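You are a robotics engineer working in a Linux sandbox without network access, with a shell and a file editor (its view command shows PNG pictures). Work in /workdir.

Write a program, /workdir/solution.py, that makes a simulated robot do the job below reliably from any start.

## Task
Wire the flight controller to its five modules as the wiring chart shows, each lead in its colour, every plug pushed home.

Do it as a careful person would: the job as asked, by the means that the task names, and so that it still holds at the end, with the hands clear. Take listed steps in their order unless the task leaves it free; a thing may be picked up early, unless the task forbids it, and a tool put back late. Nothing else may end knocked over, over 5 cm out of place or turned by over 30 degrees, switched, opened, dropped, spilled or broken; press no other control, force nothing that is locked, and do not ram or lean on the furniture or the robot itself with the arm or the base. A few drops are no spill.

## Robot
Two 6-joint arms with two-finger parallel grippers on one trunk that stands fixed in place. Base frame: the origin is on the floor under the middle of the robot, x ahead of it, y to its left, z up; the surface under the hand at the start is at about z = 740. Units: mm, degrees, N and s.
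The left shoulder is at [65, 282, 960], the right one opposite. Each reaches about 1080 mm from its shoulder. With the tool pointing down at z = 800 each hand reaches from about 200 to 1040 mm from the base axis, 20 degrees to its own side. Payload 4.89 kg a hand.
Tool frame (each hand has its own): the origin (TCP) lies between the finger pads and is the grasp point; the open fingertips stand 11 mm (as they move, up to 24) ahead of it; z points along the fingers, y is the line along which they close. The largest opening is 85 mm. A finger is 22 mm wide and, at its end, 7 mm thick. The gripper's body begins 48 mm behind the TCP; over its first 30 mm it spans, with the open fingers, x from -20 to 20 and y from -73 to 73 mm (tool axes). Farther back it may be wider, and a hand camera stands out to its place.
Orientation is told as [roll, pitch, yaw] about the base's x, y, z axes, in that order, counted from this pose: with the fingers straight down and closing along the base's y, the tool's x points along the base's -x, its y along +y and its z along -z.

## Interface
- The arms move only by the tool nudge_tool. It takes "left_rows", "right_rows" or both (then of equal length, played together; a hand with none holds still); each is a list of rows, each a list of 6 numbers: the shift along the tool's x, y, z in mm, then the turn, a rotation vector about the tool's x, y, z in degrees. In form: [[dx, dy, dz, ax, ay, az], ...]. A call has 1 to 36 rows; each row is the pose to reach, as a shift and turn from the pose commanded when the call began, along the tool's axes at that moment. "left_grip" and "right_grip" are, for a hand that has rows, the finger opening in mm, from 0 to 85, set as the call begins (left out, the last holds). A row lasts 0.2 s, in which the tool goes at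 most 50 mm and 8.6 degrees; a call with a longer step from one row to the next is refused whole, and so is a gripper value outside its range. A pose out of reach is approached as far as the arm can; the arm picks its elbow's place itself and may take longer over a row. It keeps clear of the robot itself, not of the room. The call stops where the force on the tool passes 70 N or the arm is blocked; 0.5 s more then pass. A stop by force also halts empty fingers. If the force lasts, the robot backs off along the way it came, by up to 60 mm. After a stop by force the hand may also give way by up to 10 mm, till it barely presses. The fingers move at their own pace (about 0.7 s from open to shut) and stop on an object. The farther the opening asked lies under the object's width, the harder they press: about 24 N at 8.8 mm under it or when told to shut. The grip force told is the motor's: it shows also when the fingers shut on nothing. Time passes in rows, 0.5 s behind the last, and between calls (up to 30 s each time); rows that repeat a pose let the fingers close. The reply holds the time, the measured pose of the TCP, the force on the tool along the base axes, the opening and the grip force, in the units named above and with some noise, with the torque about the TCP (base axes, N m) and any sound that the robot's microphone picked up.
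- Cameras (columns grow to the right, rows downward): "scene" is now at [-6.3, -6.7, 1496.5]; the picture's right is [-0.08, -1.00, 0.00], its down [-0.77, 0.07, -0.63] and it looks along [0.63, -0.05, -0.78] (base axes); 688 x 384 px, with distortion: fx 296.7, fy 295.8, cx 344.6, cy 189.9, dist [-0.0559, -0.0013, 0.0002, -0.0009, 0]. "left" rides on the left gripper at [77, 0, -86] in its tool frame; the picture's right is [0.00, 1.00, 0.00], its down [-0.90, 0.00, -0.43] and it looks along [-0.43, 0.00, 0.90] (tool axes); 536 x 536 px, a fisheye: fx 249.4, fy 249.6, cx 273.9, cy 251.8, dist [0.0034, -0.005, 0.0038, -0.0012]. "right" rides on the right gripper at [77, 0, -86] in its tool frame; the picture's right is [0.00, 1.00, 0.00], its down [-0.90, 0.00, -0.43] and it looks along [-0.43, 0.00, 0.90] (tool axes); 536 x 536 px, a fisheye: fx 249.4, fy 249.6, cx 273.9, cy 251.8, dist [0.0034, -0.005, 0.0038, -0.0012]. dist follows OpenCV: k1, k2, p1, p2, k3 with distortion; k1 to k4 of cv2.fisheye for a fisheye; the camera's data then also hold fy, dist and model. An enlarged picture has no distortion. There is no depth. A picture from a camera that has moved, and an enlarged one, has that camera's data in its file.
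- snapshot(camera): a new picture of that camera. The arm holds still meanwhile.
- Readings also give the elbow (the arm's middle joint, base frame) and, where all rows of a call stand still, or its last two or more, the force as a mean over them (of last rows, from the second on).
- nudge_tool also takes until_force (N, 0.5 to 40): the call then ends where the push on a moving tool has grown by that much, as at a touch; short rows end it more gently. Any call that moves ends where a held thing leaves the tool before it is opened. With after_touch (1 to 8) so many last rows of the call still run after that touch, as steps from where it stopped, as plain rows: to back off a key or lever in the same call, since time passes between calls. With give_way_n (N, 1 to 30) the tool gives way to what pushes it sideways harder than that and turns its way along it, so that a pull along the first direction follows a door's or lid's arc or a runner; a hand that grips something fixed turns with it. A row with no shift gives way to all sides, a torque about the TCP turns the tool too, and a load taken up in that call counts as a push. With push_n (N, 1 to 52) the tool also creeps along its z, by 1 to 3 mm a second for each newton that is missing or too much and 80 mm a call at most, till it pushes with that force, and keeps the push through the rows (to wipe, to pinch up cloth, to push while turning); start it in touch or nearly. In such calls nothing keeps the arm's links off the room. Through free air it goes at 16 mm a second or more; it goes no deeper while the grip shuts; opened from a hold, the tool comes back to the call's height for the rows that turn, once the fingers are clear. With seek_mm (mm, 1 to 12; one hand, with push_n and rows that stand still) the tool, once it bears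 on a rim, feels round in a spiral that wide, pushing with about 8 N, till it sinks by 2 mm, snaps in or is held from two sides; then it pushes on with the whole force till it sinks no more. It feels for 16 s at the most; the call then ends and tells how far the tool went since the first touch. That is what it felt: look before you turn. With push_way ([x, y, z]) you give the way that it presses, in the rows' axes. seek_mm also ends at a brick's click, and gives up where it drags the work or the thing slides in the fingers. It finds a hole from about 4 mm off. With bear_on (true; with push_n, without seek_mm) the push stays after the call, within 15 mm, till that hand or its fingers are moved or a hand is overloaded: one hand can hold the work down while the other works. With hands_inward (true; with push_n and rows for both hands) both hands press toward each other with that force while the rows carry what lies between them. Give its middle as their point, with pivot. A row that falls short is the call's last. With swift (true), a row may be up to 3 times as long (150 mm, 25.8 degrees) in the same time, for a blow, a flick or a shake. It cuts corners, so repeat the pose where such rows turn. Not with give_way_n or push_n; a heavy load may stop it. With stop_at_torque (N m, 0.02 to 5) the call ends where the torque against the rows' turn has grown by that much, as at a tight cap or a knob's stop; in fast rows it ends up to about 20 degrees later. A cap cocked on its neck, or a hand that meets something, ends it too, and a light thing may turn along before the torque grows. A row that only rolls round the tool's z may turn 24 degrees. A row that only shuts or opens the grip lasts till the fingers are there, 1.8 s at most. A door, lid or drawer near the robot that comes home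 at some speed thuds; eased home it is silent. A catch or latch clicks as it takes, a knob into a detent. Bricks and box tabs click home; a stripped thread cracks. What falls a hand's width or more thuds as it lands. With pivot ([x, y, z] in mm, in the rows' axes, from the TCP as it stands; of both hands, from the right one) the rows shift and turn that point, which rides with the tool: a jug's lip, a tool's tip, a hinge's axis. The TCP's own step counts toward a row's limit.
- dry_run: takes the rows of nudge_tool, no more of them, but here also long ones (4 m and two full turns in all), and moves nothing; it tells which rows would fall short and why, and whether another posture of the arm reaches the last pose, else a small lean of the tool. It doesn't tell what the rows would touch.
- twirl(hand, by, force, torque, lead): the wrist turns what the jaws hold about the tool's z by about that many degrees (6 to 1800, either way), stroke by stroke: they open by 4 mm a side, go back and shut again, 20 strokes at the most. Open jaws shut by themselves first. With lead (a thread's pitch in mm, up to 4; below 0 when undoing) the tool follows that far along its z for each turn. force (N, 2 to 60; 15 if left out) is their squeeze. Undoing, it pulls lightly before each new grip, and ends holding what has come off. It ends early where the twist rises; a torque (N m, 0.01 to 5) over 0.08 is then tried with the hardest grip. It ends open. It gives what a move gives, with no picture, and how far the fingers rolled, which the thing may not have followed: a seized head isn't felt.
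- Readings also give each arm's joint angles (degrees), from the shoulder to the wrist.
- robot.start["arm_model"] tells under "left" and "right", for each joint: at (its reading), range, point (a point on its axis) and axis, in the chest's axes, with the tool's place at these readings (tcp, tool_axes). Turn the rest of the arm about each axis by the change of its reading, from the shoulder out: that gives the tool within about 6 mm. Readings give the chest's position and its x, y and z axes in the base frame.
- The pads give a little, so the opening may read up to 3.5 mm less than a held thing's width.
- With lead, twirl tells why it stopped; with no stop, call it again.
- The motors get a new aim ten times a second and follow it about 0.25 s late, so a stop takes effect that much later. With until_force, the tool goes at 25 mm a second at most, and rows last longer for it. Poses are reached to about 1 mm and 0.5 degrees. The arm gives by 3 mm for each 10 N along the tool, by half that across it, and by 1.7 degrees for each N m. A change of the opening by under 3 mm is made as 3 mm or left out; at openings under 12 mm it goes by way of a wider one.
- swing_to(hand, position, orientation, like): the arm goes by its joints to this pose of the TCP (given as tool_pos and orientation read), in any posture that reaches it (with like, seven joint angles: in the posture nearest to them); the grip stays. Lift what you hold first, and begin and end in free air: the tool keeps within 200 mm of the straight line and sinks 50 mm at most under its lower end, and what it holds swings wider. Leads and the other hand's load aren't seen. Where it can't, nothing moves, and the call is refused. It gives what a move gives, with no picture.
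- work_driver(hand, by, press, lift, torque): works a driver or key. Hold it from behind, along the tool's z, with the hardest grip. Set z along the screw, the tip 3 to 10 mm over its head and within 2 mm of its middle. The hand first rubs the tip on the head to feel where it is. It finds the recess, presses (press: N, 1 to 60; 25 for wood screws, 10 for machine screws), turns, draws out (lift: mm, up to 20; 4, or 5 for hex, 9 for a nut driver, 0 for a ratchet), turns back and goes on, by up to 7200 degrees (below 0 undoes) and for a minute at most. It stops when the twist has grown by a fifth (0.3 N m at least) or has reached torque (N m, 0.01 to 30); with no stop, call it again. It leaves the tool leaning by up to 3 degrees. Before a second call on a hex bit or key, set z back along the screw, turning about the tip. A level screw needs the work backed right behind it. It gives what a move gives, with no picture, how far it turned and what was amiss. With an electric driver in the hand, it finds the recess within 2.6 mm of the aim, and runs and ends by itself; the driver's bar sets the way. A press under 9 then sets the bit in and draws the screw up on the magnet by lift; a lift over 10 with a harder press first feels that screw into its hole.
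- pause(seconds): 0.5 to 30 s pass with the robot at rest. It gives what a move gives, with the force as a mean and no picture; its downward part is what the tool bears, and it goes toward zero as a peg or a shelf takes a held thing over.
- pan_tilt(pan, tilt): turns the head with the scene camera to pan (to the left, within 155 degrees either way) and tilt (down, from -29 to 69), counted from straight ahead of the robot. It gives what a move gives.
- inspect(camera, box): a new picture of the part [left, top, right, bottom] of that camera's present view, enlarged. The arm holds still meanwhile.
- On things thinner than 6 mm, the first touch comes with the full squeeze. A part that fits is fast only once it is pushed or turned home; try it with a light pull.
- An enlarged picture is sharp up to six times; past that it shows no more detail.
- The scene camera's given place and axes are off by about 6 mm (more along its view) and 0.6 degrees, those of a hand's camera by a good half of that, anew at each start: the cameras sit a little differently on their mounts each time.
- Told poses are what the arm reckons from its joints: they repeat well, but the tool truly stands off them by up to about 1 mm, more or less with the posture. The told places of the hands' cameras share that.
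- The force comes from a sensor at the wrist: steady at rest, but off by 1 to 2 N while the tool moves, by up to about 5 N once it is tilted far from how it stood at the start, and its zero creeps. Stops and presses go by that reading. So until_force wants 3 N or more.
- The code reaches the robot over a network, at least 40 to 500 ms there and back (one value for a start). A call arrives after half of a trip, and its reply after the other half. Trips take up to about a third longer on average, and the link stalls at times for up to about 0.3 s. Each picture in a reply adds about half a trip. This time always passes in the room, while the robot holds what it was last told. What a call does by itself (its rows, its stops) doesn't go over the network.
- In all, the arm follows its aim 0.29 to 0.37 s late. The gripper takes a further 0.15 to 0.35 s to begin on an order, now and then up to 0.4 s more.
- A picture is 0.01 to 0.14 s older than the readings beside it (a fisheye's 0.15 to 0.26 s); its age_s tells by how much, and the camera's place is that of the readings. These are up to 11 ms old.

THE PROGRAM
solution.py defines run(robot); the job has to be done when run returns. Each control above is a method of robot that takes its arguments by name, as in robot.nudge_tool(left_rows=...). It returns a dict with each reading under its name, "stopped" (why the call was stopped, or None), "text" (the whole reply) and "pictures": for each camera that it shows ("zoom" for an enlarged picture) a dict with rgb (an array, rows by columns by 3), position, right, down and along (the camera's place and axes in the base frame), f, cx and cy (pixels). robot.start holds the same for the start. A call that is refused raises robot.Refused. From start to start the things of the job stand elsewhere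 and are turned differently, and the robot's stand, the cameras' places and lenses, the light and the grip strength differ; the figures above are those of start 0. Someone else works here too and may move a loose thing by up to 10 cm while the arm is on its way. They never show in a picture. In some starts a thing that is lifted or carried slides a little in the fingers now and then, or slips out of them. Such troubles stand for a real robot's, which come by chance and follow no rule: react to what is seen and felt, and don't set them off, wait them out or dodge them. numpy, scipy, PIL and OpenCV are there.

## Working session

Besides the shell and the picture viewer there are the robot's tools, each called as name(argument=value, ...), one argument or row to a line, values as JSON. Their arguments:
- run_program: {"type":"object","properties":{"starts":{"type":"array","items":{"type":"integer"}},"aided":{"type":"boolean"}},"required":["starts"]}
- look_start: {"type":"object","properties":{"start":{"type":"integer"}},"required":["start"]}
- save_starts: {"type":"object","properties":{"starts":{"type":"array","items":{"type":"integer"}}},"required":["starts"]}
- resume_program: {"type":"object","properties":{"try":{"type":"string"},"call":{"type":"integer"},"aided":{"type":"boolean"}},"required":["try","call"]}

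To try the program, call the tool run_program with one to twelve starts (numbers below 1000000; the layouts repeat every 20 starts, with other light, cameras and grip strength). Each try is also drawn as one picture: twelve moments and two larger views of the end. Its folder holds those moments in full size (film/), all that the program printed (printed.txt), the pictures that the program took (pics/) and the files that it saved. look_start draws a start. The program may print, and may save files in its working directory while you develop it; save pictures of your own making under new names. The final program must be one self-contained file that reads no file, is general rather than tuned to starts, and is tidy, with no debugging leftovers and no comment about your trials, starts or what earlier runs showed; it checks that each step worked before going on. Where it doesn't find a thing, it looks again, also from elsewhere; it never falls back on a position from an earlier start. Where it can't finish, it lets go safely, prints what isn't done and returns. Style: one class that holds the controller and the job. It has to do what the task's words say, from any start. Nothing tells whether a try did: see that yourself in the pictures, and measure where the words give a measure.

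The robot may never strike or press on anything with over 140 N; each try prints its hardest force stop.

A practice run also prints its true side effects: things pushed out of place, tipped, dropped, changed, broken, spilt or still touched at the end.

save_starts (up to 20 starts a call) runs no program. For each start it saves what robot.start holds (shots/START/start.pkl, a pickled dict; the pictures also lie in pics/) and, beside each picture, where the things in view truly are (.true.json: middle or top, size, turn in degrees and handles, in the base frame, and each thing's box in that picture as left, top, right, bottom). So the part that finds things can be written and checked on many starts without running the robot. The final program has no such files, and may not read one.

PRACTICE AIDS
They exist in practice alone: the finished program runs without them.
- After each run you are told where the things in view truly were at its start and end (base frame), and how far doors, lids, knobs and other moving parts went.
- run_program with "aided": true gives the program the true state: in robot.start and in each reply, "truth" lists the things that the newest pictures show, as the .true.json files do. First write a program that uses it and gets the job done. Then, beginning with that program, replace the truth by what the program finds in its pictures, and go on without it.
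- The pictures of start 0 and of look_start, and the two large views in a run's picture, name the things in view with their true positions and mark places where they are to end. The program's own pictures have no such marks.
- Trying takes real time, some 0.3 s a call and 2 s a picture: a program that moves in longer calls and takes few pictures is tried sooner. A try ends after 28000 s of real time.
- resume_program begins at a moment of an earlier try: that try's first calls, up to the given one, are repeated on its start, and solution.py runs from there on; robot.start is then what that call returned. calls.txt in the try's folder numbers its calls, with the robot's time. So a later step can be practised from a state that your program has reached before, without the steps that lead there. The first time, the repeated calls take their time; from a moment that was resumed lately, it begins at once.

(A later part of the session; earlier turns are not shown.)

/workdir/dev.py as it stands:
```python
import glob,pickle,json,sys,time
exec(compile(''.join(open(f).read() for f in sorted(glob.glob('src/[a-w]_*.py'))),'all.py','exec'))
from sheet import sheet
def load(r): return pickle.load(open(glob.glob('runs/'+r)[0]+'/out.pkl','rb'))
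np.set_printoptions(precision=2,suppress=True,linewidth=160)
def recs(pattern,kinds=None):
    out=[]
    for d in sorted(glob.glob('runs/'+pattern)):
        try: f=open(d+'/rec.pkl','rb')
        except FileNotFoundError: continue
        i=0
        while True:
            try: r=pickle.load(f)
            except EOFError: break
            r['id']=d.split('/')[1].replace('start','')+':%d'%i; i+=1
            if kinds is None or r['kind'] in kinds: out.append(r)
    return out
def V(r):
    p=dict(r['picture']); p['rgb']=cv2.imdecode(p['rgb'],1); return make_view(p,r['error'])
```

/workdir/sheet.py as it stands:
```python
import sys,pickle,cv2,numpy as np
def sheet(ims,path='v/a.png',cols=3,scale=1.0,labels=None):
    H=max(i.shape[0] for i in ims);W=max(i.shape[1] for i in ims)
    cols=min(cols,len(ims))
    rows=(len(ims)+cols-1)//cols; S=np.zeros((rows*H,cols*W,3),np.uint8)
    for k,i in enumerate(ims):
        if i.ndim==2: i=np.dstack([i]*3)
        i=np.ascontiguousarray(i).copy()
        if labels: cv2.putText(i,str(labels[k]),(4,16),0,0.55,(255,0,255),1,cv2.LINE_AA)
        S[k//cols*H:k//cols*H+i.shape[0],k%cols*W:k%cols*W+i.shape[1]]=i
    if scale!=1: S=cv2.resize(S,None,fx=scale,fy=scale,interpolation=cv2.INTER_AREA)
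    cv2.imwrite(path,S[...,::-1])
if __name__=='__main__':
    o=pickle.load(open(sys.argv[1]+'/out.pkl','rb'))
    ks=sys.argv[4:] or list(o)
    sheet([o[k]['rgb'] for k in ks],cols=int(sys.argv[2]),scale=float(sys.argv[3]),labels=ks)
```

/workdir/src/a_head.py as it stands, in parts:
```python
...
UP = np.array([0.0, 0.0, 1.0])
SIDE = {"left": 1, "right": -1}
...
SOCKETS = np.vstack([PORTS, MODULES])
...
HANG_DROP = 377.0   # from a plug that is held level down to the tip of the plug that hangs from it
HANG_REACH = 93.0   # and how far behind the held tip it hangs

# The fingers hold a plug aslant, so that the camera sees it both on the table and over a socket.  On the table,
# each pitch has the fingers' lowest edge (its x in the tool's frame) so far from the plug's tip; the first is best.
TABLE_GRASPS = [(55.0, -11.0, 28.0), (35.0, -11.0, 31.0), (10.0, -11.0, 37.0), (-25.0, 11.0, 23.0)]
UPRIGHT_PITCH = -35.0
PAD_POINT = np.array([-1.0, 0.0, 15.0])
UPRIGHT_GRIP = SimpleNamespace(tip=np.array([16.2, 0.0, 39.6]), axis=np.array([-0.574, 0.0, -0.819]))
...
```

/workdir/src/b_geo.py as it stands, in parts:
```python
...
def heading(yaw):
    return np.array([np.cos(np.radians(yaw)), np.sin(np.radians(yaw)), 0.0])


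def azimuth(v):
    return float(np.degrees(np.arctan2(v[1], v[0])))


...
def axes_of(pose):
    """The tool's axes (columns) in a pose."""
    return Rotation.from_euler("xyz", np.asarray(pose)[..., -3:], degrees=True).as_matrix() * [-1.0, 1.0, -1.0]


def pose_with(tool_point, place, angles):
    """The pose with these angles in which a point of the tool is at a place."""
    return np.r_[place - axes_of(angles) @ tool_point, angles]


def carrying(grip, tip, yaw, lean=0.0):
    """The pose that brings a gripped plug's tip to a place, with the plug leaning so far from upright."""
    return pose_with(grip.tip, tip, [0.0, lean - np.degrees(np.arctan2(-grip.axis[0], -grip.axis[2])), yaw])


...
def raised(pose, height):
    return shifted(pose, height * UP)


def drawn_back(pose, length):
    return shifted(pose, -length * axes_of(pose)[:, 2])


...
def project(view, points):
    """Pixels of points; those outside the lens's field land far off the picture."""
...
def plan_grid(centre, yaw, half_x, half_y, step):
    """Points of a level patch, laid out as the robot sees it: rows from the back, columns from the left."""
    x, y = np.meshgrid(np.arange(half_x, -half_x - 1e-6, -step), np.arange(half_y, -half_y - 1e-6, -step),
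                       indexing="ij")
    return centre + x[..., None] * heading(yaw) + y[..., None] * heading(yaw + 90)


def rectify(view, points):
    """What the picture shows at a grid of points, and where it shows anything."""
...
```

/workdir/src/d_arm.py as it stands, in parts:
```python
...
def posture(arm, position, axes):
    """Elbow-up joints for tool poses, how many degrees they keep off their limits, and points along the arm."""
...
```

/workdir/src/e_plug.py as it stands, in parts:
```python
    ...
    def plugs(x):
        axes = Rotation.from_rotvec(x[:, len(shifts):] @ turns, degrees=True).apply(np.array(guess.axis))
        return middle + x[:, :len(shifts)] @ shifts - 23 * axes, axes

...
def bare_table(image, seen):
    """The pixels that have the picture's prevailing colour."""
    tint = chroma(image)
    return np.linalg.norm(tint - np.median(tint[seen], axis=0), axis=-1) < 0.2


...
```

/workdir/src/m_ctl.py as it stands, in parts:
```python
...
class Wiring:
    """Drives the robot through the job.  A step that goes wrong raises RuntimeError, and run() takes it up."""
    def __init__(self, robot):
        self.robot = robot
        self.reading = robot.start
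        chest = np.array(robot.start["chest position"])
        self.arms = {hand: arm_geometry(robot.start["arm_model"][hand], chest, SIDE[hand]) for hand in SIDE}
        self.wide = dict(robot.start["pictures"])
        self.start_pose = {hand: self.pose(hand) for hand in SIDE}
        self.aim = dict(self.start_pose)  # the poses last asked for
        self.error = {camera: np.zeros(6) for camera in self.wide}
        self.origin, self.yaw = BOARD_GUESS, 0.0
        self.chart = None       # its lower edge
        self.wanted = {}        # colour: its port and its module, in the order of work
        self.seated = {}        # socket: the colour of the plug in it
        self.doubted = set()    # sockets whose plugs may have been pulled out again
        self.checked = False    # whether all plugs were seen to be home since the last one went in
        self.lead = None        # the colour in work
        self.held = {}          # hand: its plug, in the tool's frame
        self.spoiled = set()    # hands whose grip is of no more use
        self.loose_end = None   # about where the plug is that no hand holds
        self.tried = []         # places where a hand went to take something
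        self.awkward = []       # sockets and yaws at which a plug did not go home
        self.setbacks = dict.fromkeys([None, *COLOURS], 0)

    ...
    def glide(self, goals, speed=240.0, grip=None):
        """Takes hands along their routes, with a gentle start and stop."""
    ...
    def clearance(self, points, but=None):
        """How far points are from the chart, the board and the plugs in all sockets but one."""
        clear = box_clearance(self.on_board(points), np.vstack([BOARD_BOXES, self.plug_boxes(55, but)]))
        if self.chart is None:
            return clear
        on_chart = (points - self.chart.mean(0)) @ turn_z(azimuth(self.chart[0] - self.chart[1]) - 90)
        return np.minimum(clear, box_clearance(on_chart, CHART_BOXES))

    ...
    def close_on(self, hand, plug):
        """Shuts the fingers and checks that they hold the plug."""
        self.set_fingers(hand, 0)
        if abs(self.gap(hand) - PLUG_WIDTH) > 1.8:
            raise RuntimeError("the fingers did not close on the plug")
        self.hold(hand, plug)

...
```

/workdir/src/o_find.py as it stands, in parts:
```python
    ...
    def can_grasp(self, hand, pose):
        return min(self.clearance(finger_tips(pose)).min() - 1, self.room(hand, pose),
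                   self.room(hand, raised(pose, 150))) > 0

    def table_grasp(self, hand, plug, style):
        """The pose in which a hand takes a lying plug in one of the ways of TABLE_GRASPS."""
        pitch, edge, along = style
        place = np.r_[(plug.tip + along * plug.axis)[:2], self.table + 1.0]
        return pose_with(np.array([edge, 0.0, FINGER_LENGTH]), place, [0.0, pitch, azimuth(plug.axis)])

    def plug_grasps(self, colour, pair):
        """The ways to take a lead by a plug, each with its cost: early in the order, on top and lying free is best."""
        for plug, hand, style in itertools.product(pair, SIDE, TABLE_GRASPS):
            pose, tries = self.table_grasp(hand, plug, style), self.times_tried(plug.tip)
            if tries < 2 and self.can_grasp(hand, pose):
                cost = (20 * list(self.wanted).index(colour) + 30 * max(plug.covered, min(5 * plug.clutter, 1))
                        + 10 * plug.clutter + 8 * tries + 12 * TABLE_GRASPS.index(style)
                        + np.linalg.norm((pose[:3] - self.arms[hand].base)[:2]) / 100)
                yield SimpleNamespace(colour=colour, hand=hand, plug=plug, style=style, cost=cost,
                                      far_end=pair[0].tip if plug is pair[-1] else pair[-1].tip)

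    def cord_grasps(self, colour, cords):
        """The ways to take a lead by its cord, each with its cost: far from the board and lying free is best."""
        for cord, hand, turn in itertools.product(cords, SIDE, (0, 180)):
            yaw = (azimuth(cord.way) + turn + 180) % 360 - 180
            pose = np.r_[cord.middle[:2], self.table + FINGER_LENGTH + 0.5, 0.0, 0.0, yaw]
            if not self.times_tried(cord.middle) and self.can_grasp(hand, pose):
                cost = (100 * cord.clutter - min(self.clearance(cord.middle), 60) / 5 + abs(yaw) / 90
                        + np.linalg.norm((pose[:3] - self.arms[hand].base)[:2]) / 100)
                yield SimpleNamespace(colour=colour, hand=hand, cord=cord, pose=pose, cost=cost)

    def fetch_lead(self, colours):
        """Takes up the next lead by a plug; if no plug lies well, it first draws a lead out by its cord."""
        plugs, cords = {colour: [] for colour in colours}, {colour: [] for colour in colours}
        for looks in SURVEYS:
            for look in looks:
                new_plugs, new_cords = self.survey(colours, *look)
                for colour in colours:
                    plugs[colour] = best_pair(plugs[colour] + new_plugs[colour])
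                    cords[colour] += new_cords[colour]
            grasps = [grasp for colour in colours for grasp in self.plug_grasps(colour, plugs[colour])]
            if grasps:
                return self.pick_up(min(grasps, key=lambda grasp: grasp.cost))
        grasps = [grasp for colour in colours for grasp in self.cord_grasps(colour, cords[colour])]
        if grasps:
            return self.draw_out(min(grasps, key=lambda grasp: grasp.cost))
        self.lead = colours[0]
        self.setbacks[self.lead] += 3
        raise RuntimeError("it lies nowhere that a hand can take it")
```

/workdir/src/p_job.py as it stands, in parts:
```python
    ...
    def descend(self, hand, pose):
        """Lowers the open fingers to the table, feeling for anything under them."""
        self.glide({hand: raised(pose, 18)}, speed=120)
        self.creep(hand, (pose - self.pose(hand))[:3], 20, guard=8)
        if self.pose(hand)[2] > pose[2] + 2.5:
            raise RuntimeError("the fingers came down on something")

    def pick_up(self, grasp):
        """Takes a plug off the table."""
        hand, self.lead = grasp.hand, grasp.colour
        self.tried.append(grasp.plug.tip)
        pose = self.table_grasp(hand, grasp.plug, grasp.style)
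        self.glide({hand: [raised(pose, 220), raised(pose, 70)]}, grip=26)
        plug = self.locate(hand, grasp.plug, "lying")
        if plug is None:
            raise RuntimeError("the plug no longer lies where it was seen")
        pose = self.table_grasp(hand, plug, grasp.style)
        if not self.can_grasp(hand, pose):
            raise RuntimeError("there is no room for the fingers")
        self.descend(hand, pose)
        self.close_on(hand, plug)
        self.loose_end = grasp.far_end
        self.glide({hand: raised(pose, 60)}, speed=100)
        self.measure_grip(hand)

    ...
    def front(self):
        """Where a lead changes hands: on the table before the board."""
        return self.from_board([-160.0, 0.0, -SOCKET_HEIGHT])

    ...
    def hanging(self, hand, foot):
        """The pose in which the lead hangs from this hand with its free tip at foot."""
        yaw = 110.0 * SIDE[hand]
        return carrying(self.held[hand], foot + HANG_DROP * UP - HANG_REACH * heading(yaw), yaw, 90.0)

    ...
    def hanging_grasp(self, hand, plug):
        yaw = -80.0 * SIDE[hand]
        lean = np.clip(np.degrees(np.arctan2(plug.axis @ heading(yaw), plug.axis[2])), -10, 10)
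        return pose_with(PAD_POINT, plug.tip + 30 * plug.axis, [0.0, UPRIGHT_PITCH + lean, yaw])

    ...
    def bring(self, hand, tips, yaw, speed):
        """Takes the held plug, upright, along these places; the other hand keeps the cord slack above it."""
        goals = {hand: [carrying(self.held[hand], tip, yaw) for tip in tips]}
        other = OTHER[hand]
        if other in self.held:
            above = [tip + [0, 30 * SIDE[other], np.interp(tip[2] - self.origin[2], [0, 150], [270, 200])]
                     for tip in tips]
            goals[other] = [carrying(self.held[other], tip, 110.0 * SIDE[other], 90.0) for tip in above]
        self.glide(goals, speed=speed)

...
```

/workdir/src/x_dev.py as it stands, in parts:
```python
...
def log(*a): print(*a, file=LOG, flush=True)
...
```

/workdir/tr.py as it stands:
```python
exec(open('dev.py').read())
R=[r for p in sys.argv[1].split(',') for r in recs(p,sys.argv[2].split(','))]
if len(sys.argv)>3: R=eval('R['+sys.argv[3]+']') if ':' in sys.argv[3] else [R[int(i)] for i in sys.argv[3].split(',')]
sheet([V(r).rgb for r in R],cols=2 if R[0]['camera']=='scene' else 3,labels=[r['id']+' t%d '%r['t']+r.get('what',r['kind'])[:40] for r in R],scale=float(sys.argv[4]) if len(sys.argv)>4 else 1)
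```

```bash
cd /workdir && cat > sock.py <<'E'
exec(open('dev.py').read())
# python3 sock.py run:socket,... [scale] -> hover + seated pictures at a socket
ims=[];L=[]
for a in sys.argv[1].split(','):
    d,k=a.split(':')
    for r in recs(d,['held','seated']):
        dist=np.linalg.norm((r['guess'].tip-r['origin']-SOCKETS)[:,:2],axis=1)
        if dist.min()<20 and dist.argmin()==int(k) and r['guess'].tip[2]<820:
            v=V(r); im=v.rgb.copy()
            if r['camera']=='scene':
                c=project(v,r['guess'].tip+[0,0,23]).astype(int); im=im[max(c[1]-70,0):c[1]+70,max(c[0]-70,0):c[0]+70]
            ims.append(cv2.resize(im,(400,400),interpolation=cv2.INTER_AREA)); L.append(r['id']+r['kind'])
sheet(ims,cols=int(sys.argv[3]) if len(sys.argv)>3 else 3,labels=L,scale=float(sys.argv[2]) if len(sys.argv)>2 else 1)
E
python3 sock.py 017_start93:2,016_start69:7 1; grep -n snap runs/017_start93/log.txt | cut -c1-150
```

```text
50: 131.5 push_home<plug_in l 2 [687.3 121.7 806.3] [  0.1 -35.5   0.2] F [-1.3  4.1 10.8] gap 14.1 ['heard: snap']
66: 171.7 push_home<plug_in r 2 [766.   34.5 803.5] [ -0.2 -38.4  60.2] F [-0.6  1.1 11.1] gap 12.8 ['heard: snap']
113: 271.2 push_home<plug_in l 2 [770.6 130.7 805.6] [  0.  -35.8 -70.2] F [-4.2  2.1 17.1] gap 14.1 ['heard: snap']
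129: 310.4 push_home<plug_in r 2 [677.8  13.3 803.8] [  0.2 -40.7   0.1] F [0.3 3.2 9.1] gap 12.8 ['heard: snap']
176: 407.6 push_home<plug_in r 2 [685.5  85.5 805.6] [  0.1 -36.4   0.1] F [ 0.2 -0.3 13.8] gap 14.1 ['heard: snap']
193: 450.9 push_home<plug_in l 2 [765.  209.6 803.7] [  0.2 -39.4 -60.2] F [-2.9 -0.1 14.4] gap 13.1 ['heard: snap']
240: 548.7 push_home<plug_in r 2 [768.7 -32.5 806.1] [ -0.2 -36.1  60. ] F [-1.   1.4 14.8] gap 13.6 ['heard: snap']
256: 588.3 push_home<plug_in l 2 [677.  -22.5 803.8] [ -0.1 -42.4   0.3] F [-1.1  5.5 10.7] gap 13.1 ['heard: snap']
303: 681.1 push_home<plug_in r 2 [ 768.9 -104.   805.4] [ -0.2 -35.9  60. ] F [-0.3  2.6 13.3] gap 14.1 ['heard: snap']
319: 720.0 push_home<plug_in l 2 [677.1  49.6 803.5] [  0.2 -39.5  -0.2] F [-0.2  2.2 11.1] gap 12.8 ['heard: snap']
```

View /workdir/v/a.png

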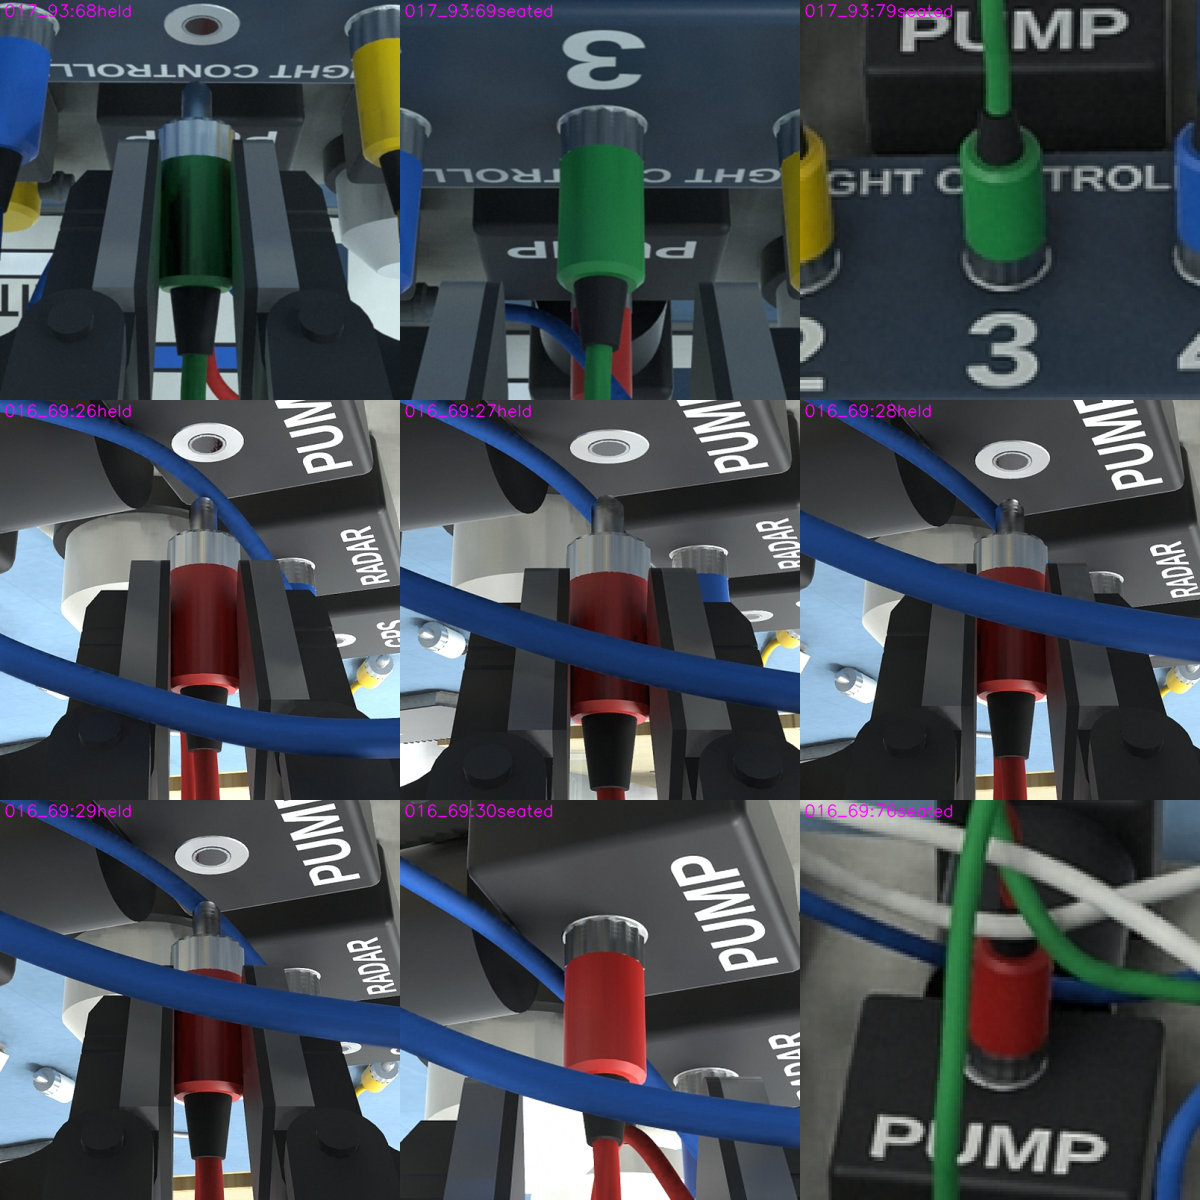

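```bash
cd /workdir && python3 - <<'E'
exec(open('dev.py').read())
ims=[];L=[]
for d in sorted(glob.glob('runs/017*')):
    got={}
    for r in recs(d[5:],['held','seated']):
        dist=np.linalg.norm((r['guess'].tip-r['origin']-SOCKETS)[:,:2],axis=1)
        if dist.min()<20 and dist.argmin()==6 and r['guess'].tip[2]<820 and r['camera']!='scene': got.setdefault(r['kind'],r)
    for k in ('held','seated'):
        im=V(got[k]).rgb; ims.append(cv2.resize(im[:300],(375,210),interpolation=cv2.INTER_AREA)); L.append(got[k]['id'])
sheet(ims,cols=4,labels=L)
E
```

```text
(no output)
```

View /workdir/v/a.png

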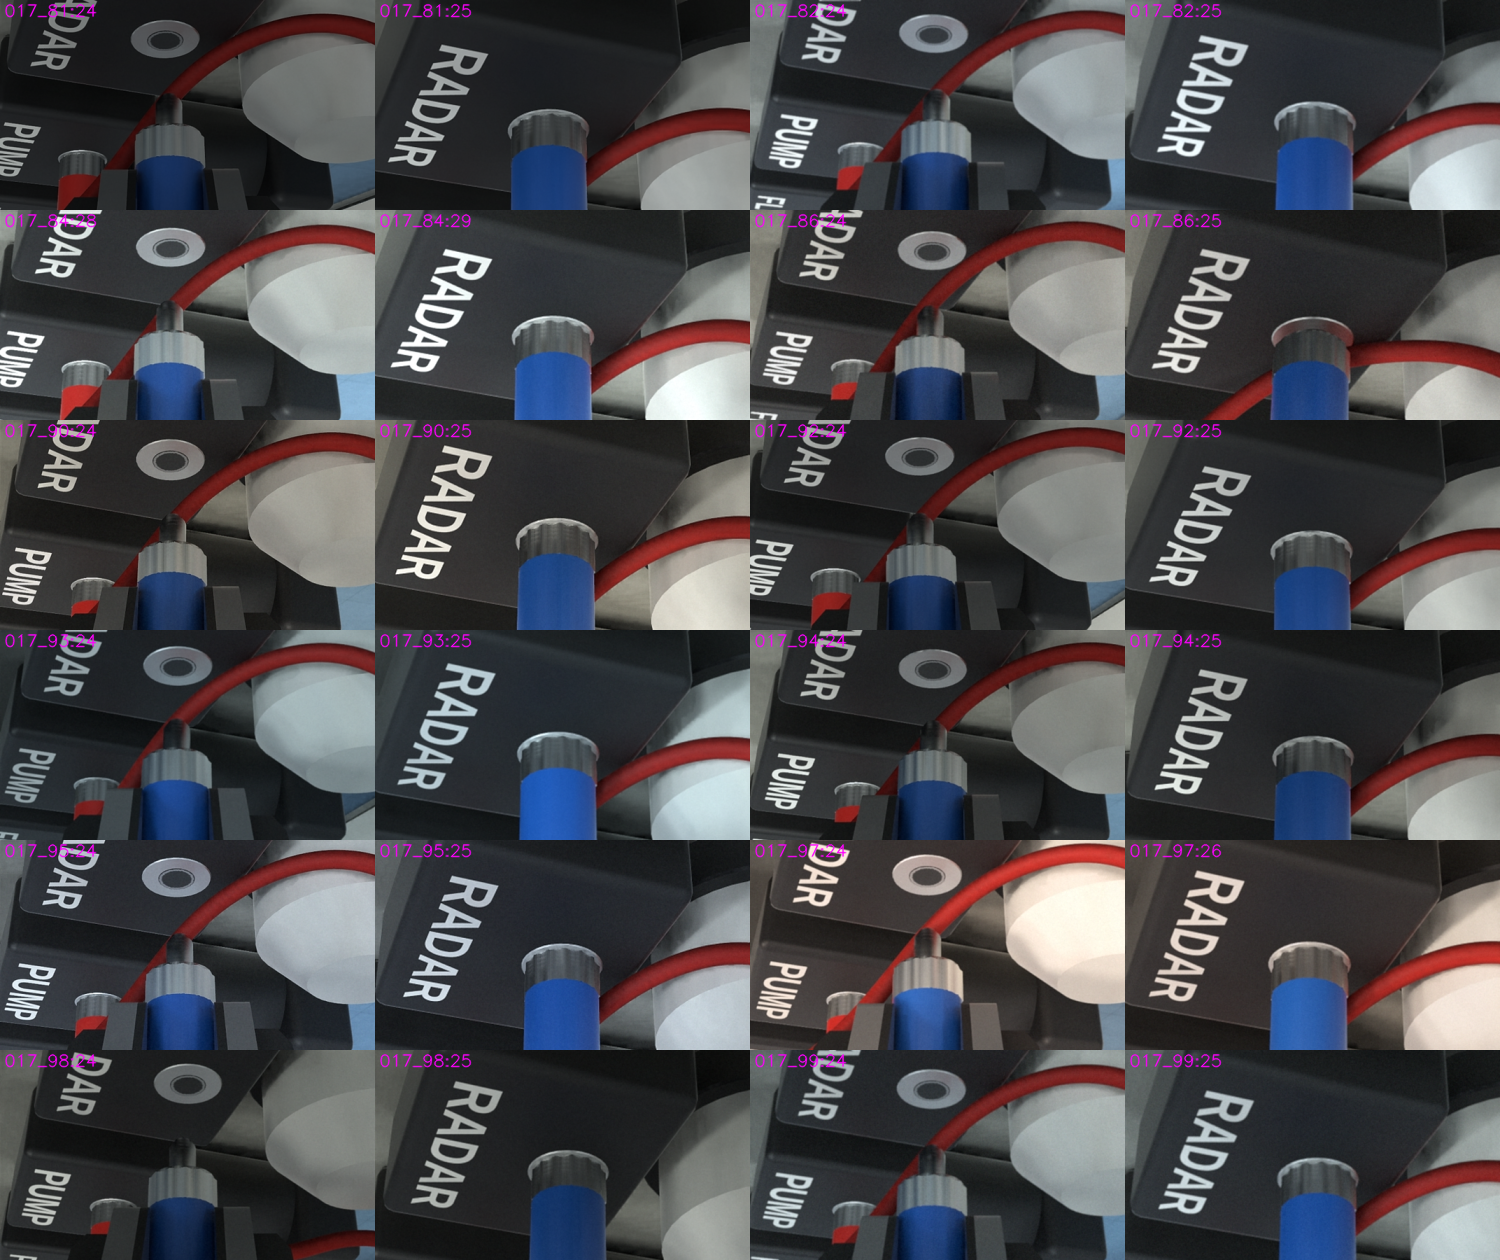

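```bash
cd /workdir; grep -n '!!!\|STEP\|survey\|lying\|descend' runs/017_start90/log.txt | sed -n '/STEP.*\[0, 3, 4, 6, 7, 8\]/,$p' | head -48 | cut -c1-210
```

```text
197:STEP 183 white [] [0, 3, 4, 6, 7, 8]
199:   survey scene (45, 260) [('yellow', array([ 54., 249.]), 14, '', 0.45), ('yellow', array([ 56., 286.]), -19, '', 0.39), ('green', array([-74., 212.]), 95, '', 0.0), ('green', array([-30., 216.]), 96, '', 
200:   survey scene (45, -260) []
202:   look lying left green ('col 1.00 out 0.25', 'off', array([-2.6, -0.7, -0.2]), 'turn 1.2')
203: 437.6 descend<pick_up l 5 [516.7 252.1 781.1] [ 0.5 54.9 94.7] F [ 0.6 -1.1  1.7] gap 26.1 
204: 439.5 descend<pick_up l 6 [517.5 253.2 763.1] [ 0.4 54.9 94.7] F [ 0.5 -1.   1.2] gap 26.1 
208:STEP 193 green ['left'] [0, 3, 4, 6, 7, 8]
227:STEP 210 green ['left', 'right'] [0, 3, 4, 6, 7, 8]
243:STEP 223 green ['left'] [0, 3, 4, 6, 7, 8, 9]
259:STEP 238 green [] [0, 2, 3, 4, 6, 7, 8, 9]
261:   survey scene (45, 260) [('yellow', array([ 54., 249.]), 14, '', 0.45), ('yellow', array([ 56., 286.]), -19, '', 0.4)]
262:   survey scene (45, -260) []
264:   look lying left yellow ('col 1.00 out 0.28', 'off', array([-3.9, -2.4,  3.6]), 'turn 8.5')
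265: 554.4 descend<pick_up l 5 [688.3 272.9 781.4] [ -0.1  54.9 -15.2] F [-1.6  0.6 -0.3] gap 26.1 
266: 555.9 descend<pick_up l 6 [688.1 273.4 773.7] [ -0.2  55.  -15.4] F [-1.5  1.3  1.3] gap 25.7 ['stopped in row 4 (left hand): the force on the tool changed ']
267:!!! RuntimeError('the fingers came down on something')
268:STEP 246 yellow [] [0, 2, 3, 4, 6, 7, 8, 9]
270:   survey scene (45, 260) [('yellow', array([ 54., 250.]), 14, '', 0.45), ('yellow', array([ 56., 286.]), -19, '', 0.39)]
271:   survey scene (45, -260) []
273:   look lying left yellow ('col 1.00 out 0.25', 'off', array([-2.5, -0.6, -0.5]), 'turn 1.3')
274: 568.1 descend<pick_up l 5 [688.1 258.5 781.2] [ 0.6 55.1 14.1] F [-0.8  0.3  0.4] gap 26.1 
275: 569.7 descend<pick_up l 6 [688.4 258.9 771.7] [ 0.7 55.1 14.2] F [-0.9 -0.4 -0.2] gap 25.7 ['stopped in row 5 (left hand): the force on the tool changed ']
276:!!! RuntimeError('the fingers came down on something')
277:STEP 254 yellow [] [0, 2, 3, 4, 6, 7, 8, 9]
279:   survey scene (45, 260) [('yellow', array([ 54., 249.]), 13, '', 0.35), ('yellow', array([ 58., 291.]), -25, '', 0.24)]
280:   survey scene (45, -260) []
282:   look lying left yellow ('col 1.00 out 0.28', 'off', array([-3.8, -2.6,  3.3]), 'turn 8.3')
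283: 582.1 descend<pick_up l 5 [688.7 273.8 780.8] [  0.   54.6 -21.3] F [-1.7  1.4 -0.7] gap 26.1 
284: 583.8 descend<pick_up l 6 [688.4 274.2 770.3] [ -0.1  54.6 -21.4] F [-1.5  1.1 -1.3] gap 26.1 ['stopped in row 6 (left hand): the force on the tool changed ']
285:!!! RuntimeError('the fingers came down on something')
286:STEP 262 yellow [] [0, 2, 3, 4, 6, 7, 8, 9]
288:   survey scene (45, 260) [('yellow', array([ 54., 247.]), 14, '', 0.24), ('yellow', array([ 58., 291.]), -24, '', 0.15)]
289:   survey scene (45, -260) []
291:   look lying left yellow ('col 1.00 out 0.25', 'off', array([-2. , -1. , -0.9]), 'turn 1.4')
292: 595.9 descend<pick_up l 5 [689.5 256.8 781.7] [-0.3 55.  14.6] F [-0.4 -0.1  1. ] gap 26.1 
293: 597.8 descend<pick_up l 6 [689.  255.3 765.9] [ 0.4 55.2 15.7] F [-0.5 -0.1  8.3] gap 25.7 
294:!!! RuntimeError('the fingers came down on something')
295:STEP 270 yellow [] [0, 2, 3, 4, 6, 7, 8, 9]
297:   survey scene (45, 260) [('yellow', array([ 55., 247.]), 15, '', 0.2), ('yellow', array([ 59., 293.]), -25, '', 0.12)]
298:   survey scene (45, -260) []
299: 606.9 show<survey l 12 [ 700.   249.3 1082.2] [ 0.1 -9.9  0. ] F [-0.9  0.6  0.2] gap 60.1 
300: 610.6 park<survey l 15 [ 451.   450.6 1060.2] [-0.1 -0.1 -0.2] F [-1.   0.1  0.8] gap 60.1 
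301:   survey left (150, 250) [('yellow', array([ 55., 291.]), -24, '', 0.11), ('yellow', array([ 53., 246.]), 16, '', 0.14)]
302: 614.0 show<survey l 9 [ 429.8  229.8 1082.7] [ 0.3 -9.8 -0.4] F [-1.2  0.9  0.5] gap 60.1 
303: 616.9 park<survey l 11 [ 450.3  450.2 1060.1] [-0.1 -0.1 -0.2] F [-1.  -0.2 -0.2] gap 60.1 
304:   survey left (-120, 230) []
305: 620.0 show<survey r 12 [ 700.4 -250.  1083.4] [  0.2 -10.    0.1] F [ 0.5  0.2 -0.7] gap 60.1 
306: 623.8 park<survey r 15 [ 449.7 -449.4 1060.4] [ 0.2 -0.2  0. ] F [ 0.3  0.1 -0.6] gap 60.1 
```

```bash
cd /workdir && python3 - <<'E'
exec(open('dev.py').read())
ims=[];L=[]
for d in ('017_start90','017_start92','017_start94'):
    R=[r for r in recs(d,['lying']) if r['colour']=='yellow']
    for r in R[:4]:
        ims.append(cv2.resize(V(r).rgb,(360,360),interpolation=cv2.INTER_AREA)); L.append(r['id']+' t%d'%r['t']+(' none' if not r['fit'] else ''))
    while len(ims)%4: ims.append(ims[0]*0); L.append('')
sheet(ims,cols=4,labels=L)
E
```

```text
(no output)
```

View /workdir/v/a.png

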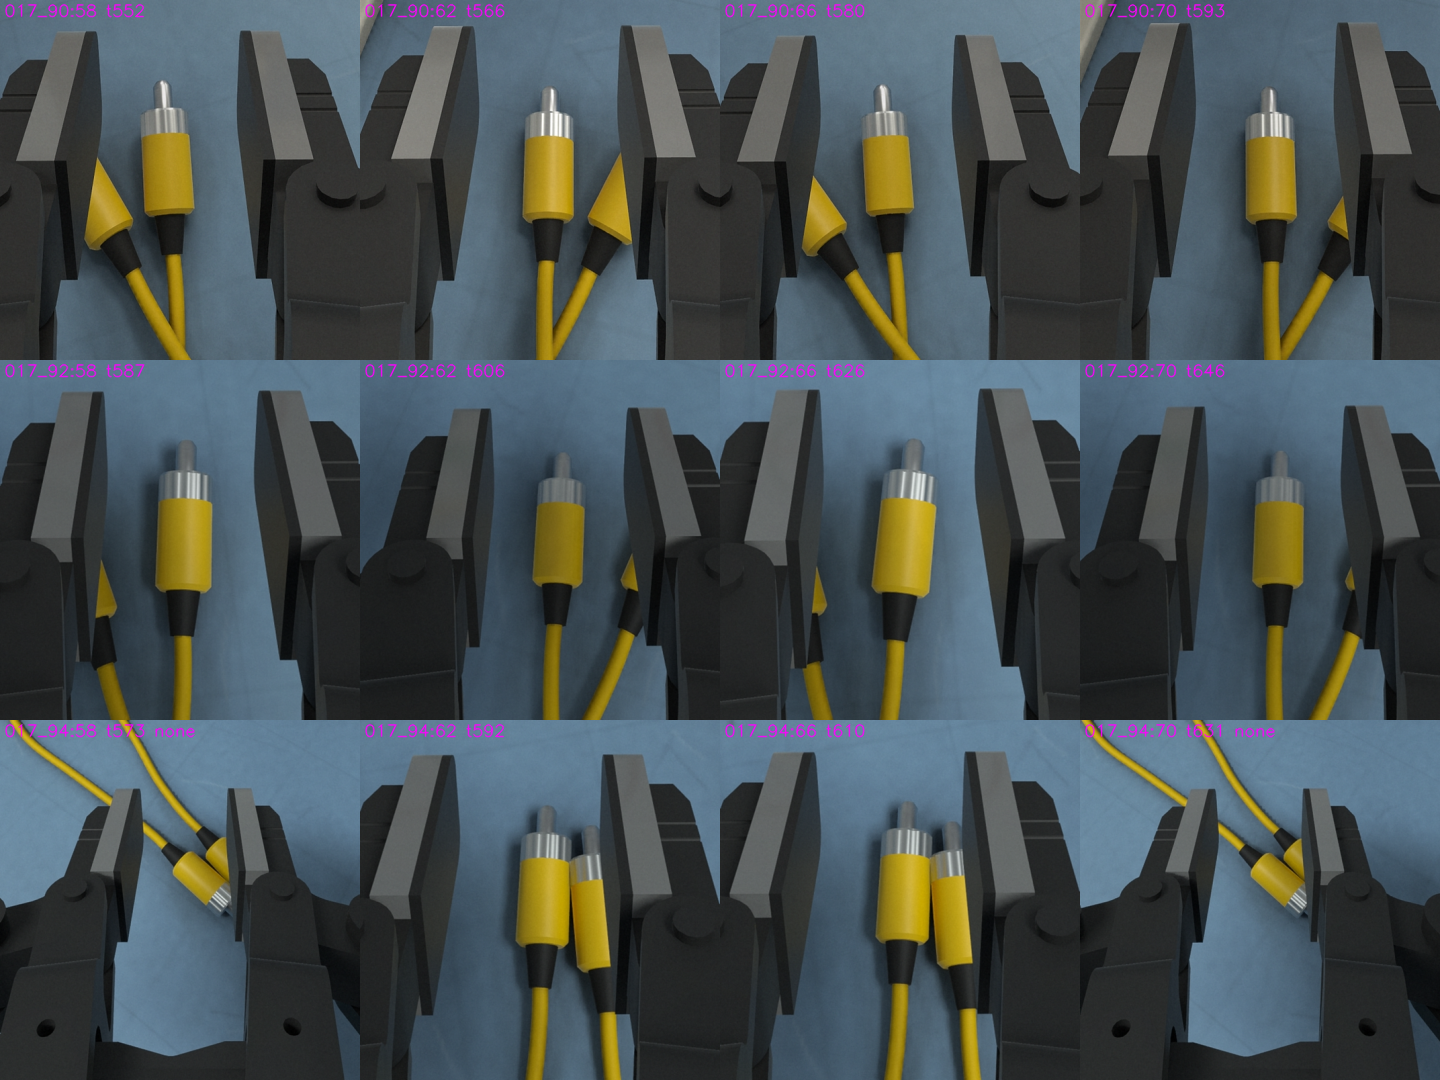

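```bash
cd /workdir && python3 - <<'E'
exec(open('dev.py').read())
for n in (82,84,86):
    d=pickle.load(open('runs/017_start%d/states.pkl'%n,'rb'))[1]
    s=pickle.load(open('shots/%d/start.pkl'%(n%20),'rb'))
    print(d['start_pose']['left'][:3],s['left_tool_pos'])
# feasibility of hanging / taking yaws
class R: pass
r=R(); r.start=s
w=Wiring(r)
w.held={h:SimpleNamespace(tip=np.array([16.2,0,39.6]),axis=UPRIGHT_GRIP.axis) for h in SIDE}
for x,y in ((596,0),(546,-50),(746,50),(596,-100),(746,-50)):
    w.origin=np.array([x,y,774.5]); foot=w.front()+40*UP
    for h in SIDE:
        o=[]
        for yaw in (60,90,110,130,150,170,190):
            yw=yaw*SIDE[h]; p=carrying(w.held[h], foot + HANG_DROP * UP - HANG_REACH * heading(yw), yw, 90.0)
            o.append(round(float(posture(w.arms[h],p[:3],axes_of(p)).spare)))
        q=[]
        for yaw in (120,100,80,60,40,20,0):
            p=drawn_back(pose_with(PAD_POINT, foot+30*UP, [0.0, UPRIGHT_PITCH, -yaw*SIDE[h]]),140)
            q.append(round(float(posture(w.arms[h],p[:3],axes_of(p)).spare)))
        print(x,y,h,o,q)
E
grep -n 'draw_out\|!!!\|survey scene (45, 260' runs/017_start94/log.txt | tail -22 | cut -c1-190
```

```text
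[ 703.6  358.2 1028.4] [642.6, 261.4, 999.0]
[520.1 209.2 989.1] [619.5, 333.6, 988.7]
[661.9 380.1 980.5] [573.8, 272.5, 1047.0]
596 0 left [22, 24, 27, 8, -2, 15, 32] [42, 40, 28, 21, 20, 26, 36]
596 0 right [22, 24, 27, 8, -2, 15, 32] [42, 40, 28, 21, 20, 26, 36]
546 -50 left [20, 29, 19, 2, 4, 22, 27] [41, 36, 26, 21, 23, 30, 41]
546 -50 right [23, 23, 31, 10, -3, 15, 31] [44, 31, 19, 12, 11, 17, 27]
746 50 left [25, 21, 31, 17, 0, 5, 22] [44, 40, 41, 36, 32, 34, 41]
746 50 right [22, 24, 28, 9, -4, 11, 29] [42, 40, 43, 44, 41, 45, 52]
596 -100 left [20, 30, 18, 1, 4, 21, 28] [41, 41, 36, 32, 33, 40, 45]
596 -100 right [26, 20, 29, 18, -1, 7, 27] [46, 36, 24, 14, 10, 14, 22]
746 -50 left [22, 24, 28, 9, -4, 11, 29] [42, 40, 43, 44, 41, 45, 52]
746 -50 right [25, 21, 31, 17, 0, 5, 22] [44, 40, 41, 36, 32, 34, 41]
267:   survey scene (45, 260) [('yellow', array([ 81., 268.]), 79, 'c', 0.5), ('yellow', array([ 88., 319.]), -145, 'c', 0.44)]
272:!!! RuntimeError('the plug no longer lies where it was seen')
276:   survey scene (45, 260) [('yellow', array([ 80., 268.]), 79, '', 0.5)]
282:!!! RuntimeError('the fingers came down on something')
285:   survey scene (45, 260) [('yellow', array([ 81., 268.]), 79, '', 0.5)]
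291:!!! RuntimeError('the fingers came down on something')
294:   survey scene (45, 260) [('yellow', array([ 80., 268.]), 79, 'c', 0.5), ('yellow', array([ 88., 319.]), -146, 'c', 0.43)]
299:!!! RuntimeError('the plug no longer lies where it was seen')
303:   survey scene (45, 260) [('yellow', array([ 81., 268.]), 79, 'c', 0.5), ('yellow', array([ 87., 320.]), -143, 'c', 0.45)]
321:!!! RuntimeError('the fingers came down on something')
324:   survey scene (45, 260) [('yellow', array([ 73., 270.]), 67, 'c', 0.52), ('yellow', array([ 88., 320.]), -144, 'c', 0.45)]
342:!!! RuntimeError('the fingers came down on something')
345:   survey scene (45, 260) [('yellow', array([ 80., 269.]), 77, 'c', 0.5), ('yellow', array([ 88., 319.]), -144, 'c', 0.45)]
359: 771.4 draw_out<fetch_lead l 18 [813.8 527.7 834.4] [0.4 0.  3.4] F [-0.1 -0.4  0.7] gap 27.7 
360: 773.1 descend<draw_out l 5 [813.3 528.  782.5] [0.4 0.  3.4] F [-0.3  0.1  0.5] gap 27.7 
361: 775.0 descend<draw_out l 6 [813.4 527.9 764.1] [0.4 0.  3.4] F [-0.2  0.1  0.5] gap 27.7 
362: 776.8 draw_out<fetch_lead l 3 [813.5 527.9 764.5] [0.4 0.  3.4] F [0.6 0.8 1.9] gap 3.2 
363: 780.8 draw_out<fetch_lead l 16 [813.3 526.6 914.5] [0.4 0.  3.4] F [0. 0. 0.] gap 2.9 
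364: 786.3 draw_out<fetch_lead l 24 [ 719.7  492.  1174.2] [ 0.3 -0.5 84.9] F [-0.3  0.4  0.2] gap 1.4 
365: 789.8 draw_out<fetch_lead l 24 [ 544.7  185.6 1188.6] [ 0.1 -0.5 89.7] F [-0.3  0.   0.5] gap 0.0 ['heard: thud', 'stopped in row 15 (left hand): the held thing left the tool;']
366:!!! RuntimeError('a move was stopped: stopped in row 15 (left hand): the held thing left the tool; the commanded pose is now the measured one')
370:   survey scene (45, 260) [('yellow', array([-164.,  161.]), -165, 'c', 0.0), ('yellow', array([-154.,  121.]), -156, 'c', 0.0)]
```

```bash
cd /workdir && python3 - <<'E'
import re
def sub(f,a,b):
    s=open(f).read(); assert s.count(a)==1,(f,a,s.count(a)); open(f,'w').write(s.replace(a,b))
sub('src/a_head.py','''HANG_REACH = 93.0   # and how far behind the held tip it hangs
''','''HANG_REACH = 93.0   # and how far behind the held tip it hangs
HOLDING_YAW = 110.0  # of the left hand when the lead hangs from it
TAKING_YAW = -80.0   # and when it takes the hanging plug; together they set the twist that the cord gets
''')
sub('src/p_job.py','''        yaw = 110.0 * SIDE[hand]
''','''        yaw = HOLDING_YAW * SIDE[hand]
''')
sub('src/p_job.py','''        yaw = -80.0 * SIDE[hand]
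''','''        yaw = TAKING_YAW * SIDE[hand]
''')
sub('src/p_job.py','tip, 110.0 * SIDE[other], 90.0)','tip, HOLDING_YAW * SIDE[other], 90.0)')
sub('src/p_job.py','''        self.glide({hand: raised(pose, 18)}, speed=120)
''','''        self.glide({hand: raised(pose, 18)}, speed=120, grip=20)
''')
sub('src/p_job.py','''        self.tried.append(grasp.plug.tip)
        pose = self.table_grasp(hand, grasp.plug, grasp.style)
        self.glide({hand: [raised(pose, 220), raised(pose, 70)]}, grip=26)
''','''        self.tried += 2 * [grasp.plug.tip]
        pose = self.table_grasp(hand, grasp.plug, grasp.style)
        self.glide({hand: [raised(pose, 220), raised(pose, 70)]}, grip=34)
''')
sub('src/p_job.py','''        self.close_on(hand, plug)
        self.loose_end = grasp.far_end
''','''        self.close_on(hand, plug)
        self.tried.pop()
        self.loose_end = grasp.far_end
''')
sub('src/m_ctl.py','''# places where a hand went to take something''','''# places where a hand went to take something, twice if it got nothing''')
sub('src/o_find.py','''            if tries < 2 and self.can_grasp(hand, pose):''','''            if tries < 2 and plug.clutter < 0.4 and self.can_grasp(hand, pose):''')
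sub('src/o_find.py','''    def cord_grasps(self, colour, cords):
        """The ways to take a lead by its cord, each with its cost: far from the board and lying free is best."""
''','''    def cord_grasps(self, colour, cords, pair):
        """The ways to take a lead by its cord, each with its cost: near a plug and lying free is best."""
''')
sub('src/o_find.py','''                cost = (100 * cord.clutter - min(self.clearance(cord.middle), 60) / 5 + abs(yaw) / 90
                        + np.linalg.norm((pose[:3] - self.arms[hand].base)[:2]) / 100)
''','''                from_plug = min([np.linalg.norm(cord.middle - plug.tip) for plug in pair], default=0.0)
                cost = (100 * cord.clutter + from_plug / 20 - min(self.clearance(cord.middle), 60) / 5 + abs(yaw) / 90
                        + np.linalg.norm((pose[:3] - self.arms[hand].base)[:2]) / 100)
''')
sub('src/o_find.py','self.cord_grasps(colour, cords[colour])','self.cord_grasps(colour, cords[colour], plugs[colour])')
E
python3 - <<'E'
exec(open('dev.py').read())
R=recs('01[567]*',['survey'])
c=np.array([p.clutter for r in R if r['camera']=='scene' for k in r['plugs'] for p in r['plugs'][k]])
print(len(c),np.histogram(c,[0,.01,.05,.1,.2,.3,.4,.5,1]))
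T={}
for n in range(20):
    t=json.load(open(glob.glob('shots/%d/pics/*scene.true.json'%n)[0]))
    if n==0: print(str(t)[:600])
E
grep -h -B4 'descend<pick_up . 6' runs/017*/log.txt | grep -c survey
```

```text
770 (array([586,  53,  25,  25,  16,  17,  35,  13]), array([0.  , 0.01, 0.05, 0.1 , 0.2 , 0.3 , 0.4 , 0.5 , 1.  ]))
{'time_s': 0.0, 'things': [{'name': 'red lead', 'centre': [445.0, -399.0, 743.0], 'corners': [[400.0, -456.0, 742.0], [432.0, -470.0, 742.0], [504.0, -331.0, 746.0], [465.0, -312.0, 746.0]], 'top_z': 746.0, 'box': [433, 203, 488, 231]}, {'name': 'red plug', 'centre': [475.0, -291.0, 746.0], 'size': [14.0, 14.0, 46.0], 'yaw': -27.0, 'tilt': 90, 'foot_top_z': [737.0, 756.0], 'box': [417, 209, 433, 216]}, {'name': 'red plug', 'centre': [514.0, -311.0, 746.0], 'size': [14.0, 14.0, 46.0], 'yaw': -27.0, 'tilt': 90, 'foot_top_z': [737.0, 756.0], 'box': [420, 199, 436, 204]}, {'name': 'yellow lead', '
65
```

```bash
cd /workdir && cat > t22.py <<'E'
exec(open('dev.py').read())
import re
def clut(view, middle, way, lo, hi, half):
    image, seen = rectify(view, plan_grid(middle, azimuth(way), 50, half, 1.0))
    along, across = np.abs(np.mgrid[-50:51, -half:half+1])
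    return 1 - float(bare_table(image, seen)[(along < 10) & (across > lo) & (across < hi)].mean())
for d in sorted(glob.glob('runs/01[567]*')):
    R=recs(d[5:],['survey','lying']); L=open(d+'/log.txt').read().split('\n')
    res=['!!!' in ' '.join(L[i:i+5]) and 'slipped' not in ' '.join(L[i:i+5]) for i,l in enumerate(L) if 'look lying' in l]
    S=[];k=0
    for r in R:
        if r['kind']=='survey': S.append(r); continue
        m=[(s,p) for s in S for c in s['plugs'] for p in s['plugs'][c] if np.allclose(p.tip,r['guess'].tip)][-1]
        s,p=m; c2=clut(V(s),p.tip+29*p.axis,p.axis,11.5,19,50)
        f=r['fit']; c3=clut(V(r),f.tip+29*f.axis,f.axis,9,16,18) if f else -1
        if p.clutter>.04 or res[k] or c3>.1: print(r['id'],r['colour'],'%.2f %.2f %.2f'%(p.clutter,c2,c3),'FAIL'*res[k])
        k+=1
E
python3 t22.py
```

```text
015_45:44 yellow 0.28 0.20 0.00 
015_48:50 yellow 0.34 0.33 0.17 FAIL
015_48:54 yellow 0.35 0.33 0.18 FAIL
015_48:64 yellow 0.09 0.02 0.00 
017_84:34 white 0.05 0.00 0.00 
017_84:48 yellow 0.07 0.11 0.00 
017_90:58 yellow 0.40 0.35 0.16 FAIL
017_90:62 yellow 0.45 0.43 0.17 FAIL
017_90:66 yellow 0.24 0.17 0.04 FAIL
017_90:70 yellow 0.24 0.15 0.01 FAIL
017_90:80 yellow 0.01 0.02 0.10 FAIL
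017_90:84 yellow 0.05 0.00 0.00 
017_92:58 yellow 0.47 0.45 0.00 FAIL
017_92:62 yellow 0.49 0.48 0.00 FAIL
017_92:66 yellow 0.45 0.43 0.00 FAIL
017_92:70 yellow 0.44 0.41 0.00 FAIL
017_94:58 yellow 0.44 0.41 -1.00 FAIL
017_94:62 yellow 0.50 0.50 0.50 FAIL
017_94:66 yellow 0.50 0.50 0.50 FAIL
017_94:70 yellow 0.43 0.39 -1.00 FAIL
017_94:78 yellow 0.41 0.45 0.41 FAIL
017_94:86 yellow 0.42 0.45 0.40 FAIL
017_97:31 white 0.21 0.04 0.04 
017_97:59 yellow 0.20 0.31 0.00 
```

```bash
cd /workdir && sed -i 's/if tries < 2 and plug.clutter < 0.4 and self.can_grasp/if tries < 2 and self.can_grasp/' src/o_find.py && grep -n -A32 'draw_out<fetch' runs/017_start90/log.txt | sed -n '9,26p' | cut -c1-190; python3 tr.py 017_start90 lying 8,9 0.8
```

```text
319-STEP 293 yellow [] [0, 2, 3, 4, 6, 7, 8, 9]
320- 664.7 park<step l 26 [ 451.   450.1 1060.3] [-0.1 -0.1  0. ] F [0.  0.6 0. ] gap 30.4 
321-   survey scene (45, 260) [('yellow', array([-162.,   40.]), 91, '', 0.06), ('yellow', array([-167.,    9.]), 65, '', 0.01)]
322-   survey scene (45, -260) []
323- 671.5 pick_up<fetch_lead l 24 [446.   46.8 833.4] [ 0.1 55.  64.5] F [ 0.9 -0.8  1.1] gap 26.5 
324-   look lying left yellow ('col 1.00 out 0.25', 'off', array([-2.1, -0.3, -0.5]), 'turn 1.7')
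325- 673.8 descend<pick_up l 5 [446.4  45.8 781.3] [ 0.3 55.1 63.3] F [ 0.2 -0.9  1.7] gap 26.5 
326- 675.6 descend<pick_up l 6 [446.8  45.6 768. ] [ 0.4 55.1 63.4] F [ 0.1 -1.3  2.8] gap 26.5 ['stopped in row 6 (left hand): the force on the tool changed ']
327-!!! RuntimeError('the fingers came down on something')
328-STEP 301 yellow [] [0, 2, 3, 4, 6, 7, 8, 9]
329- 681.1 park<step l 24 [ 450.2  450.2 1058.9] [-0.1 -0.2 -0.1] F [-0.6  0.   0.3] gap 26.5 
330-   survey scene (45, 260) [('yellow', array([-162.,   41.]), 92, '', 0.05), ('yellow', array([-167.,    9.]), 65, '', 0.01)]
331-   survey scene (45, -260) []
332- 689.1 pick_up<fetch_lead l 30 [432.9  81.8 834.6] [ 0.3 55.  91.9] F [ 0.8 -0.9  1.5] gap 26.5 
333-   look lying left yellow ('col 1.00 out 0.25', 'off', array([-1.2, -0.4, -0.1]), 'turn 0.6')
334- 691.3 descend<pick_up l 5 [431.3  81.8 780.4] [-0.4 54.9 91.7] F [ 0.5 -0.9  1.7] gap 26.5 
335- 693.2 descend<pick_up l 6 [431.4  81.8 763.1] [-0.4 54.9 91.7] F [ 0.4 -0.9  1.5] gap 26.5 
336- 695.0 close_on<pick_up l 3 [431.5  81.9 763.2] [-0.4 54.9 91.7] F [ 0.4 -1.1  2.1] gap 13.3 
```

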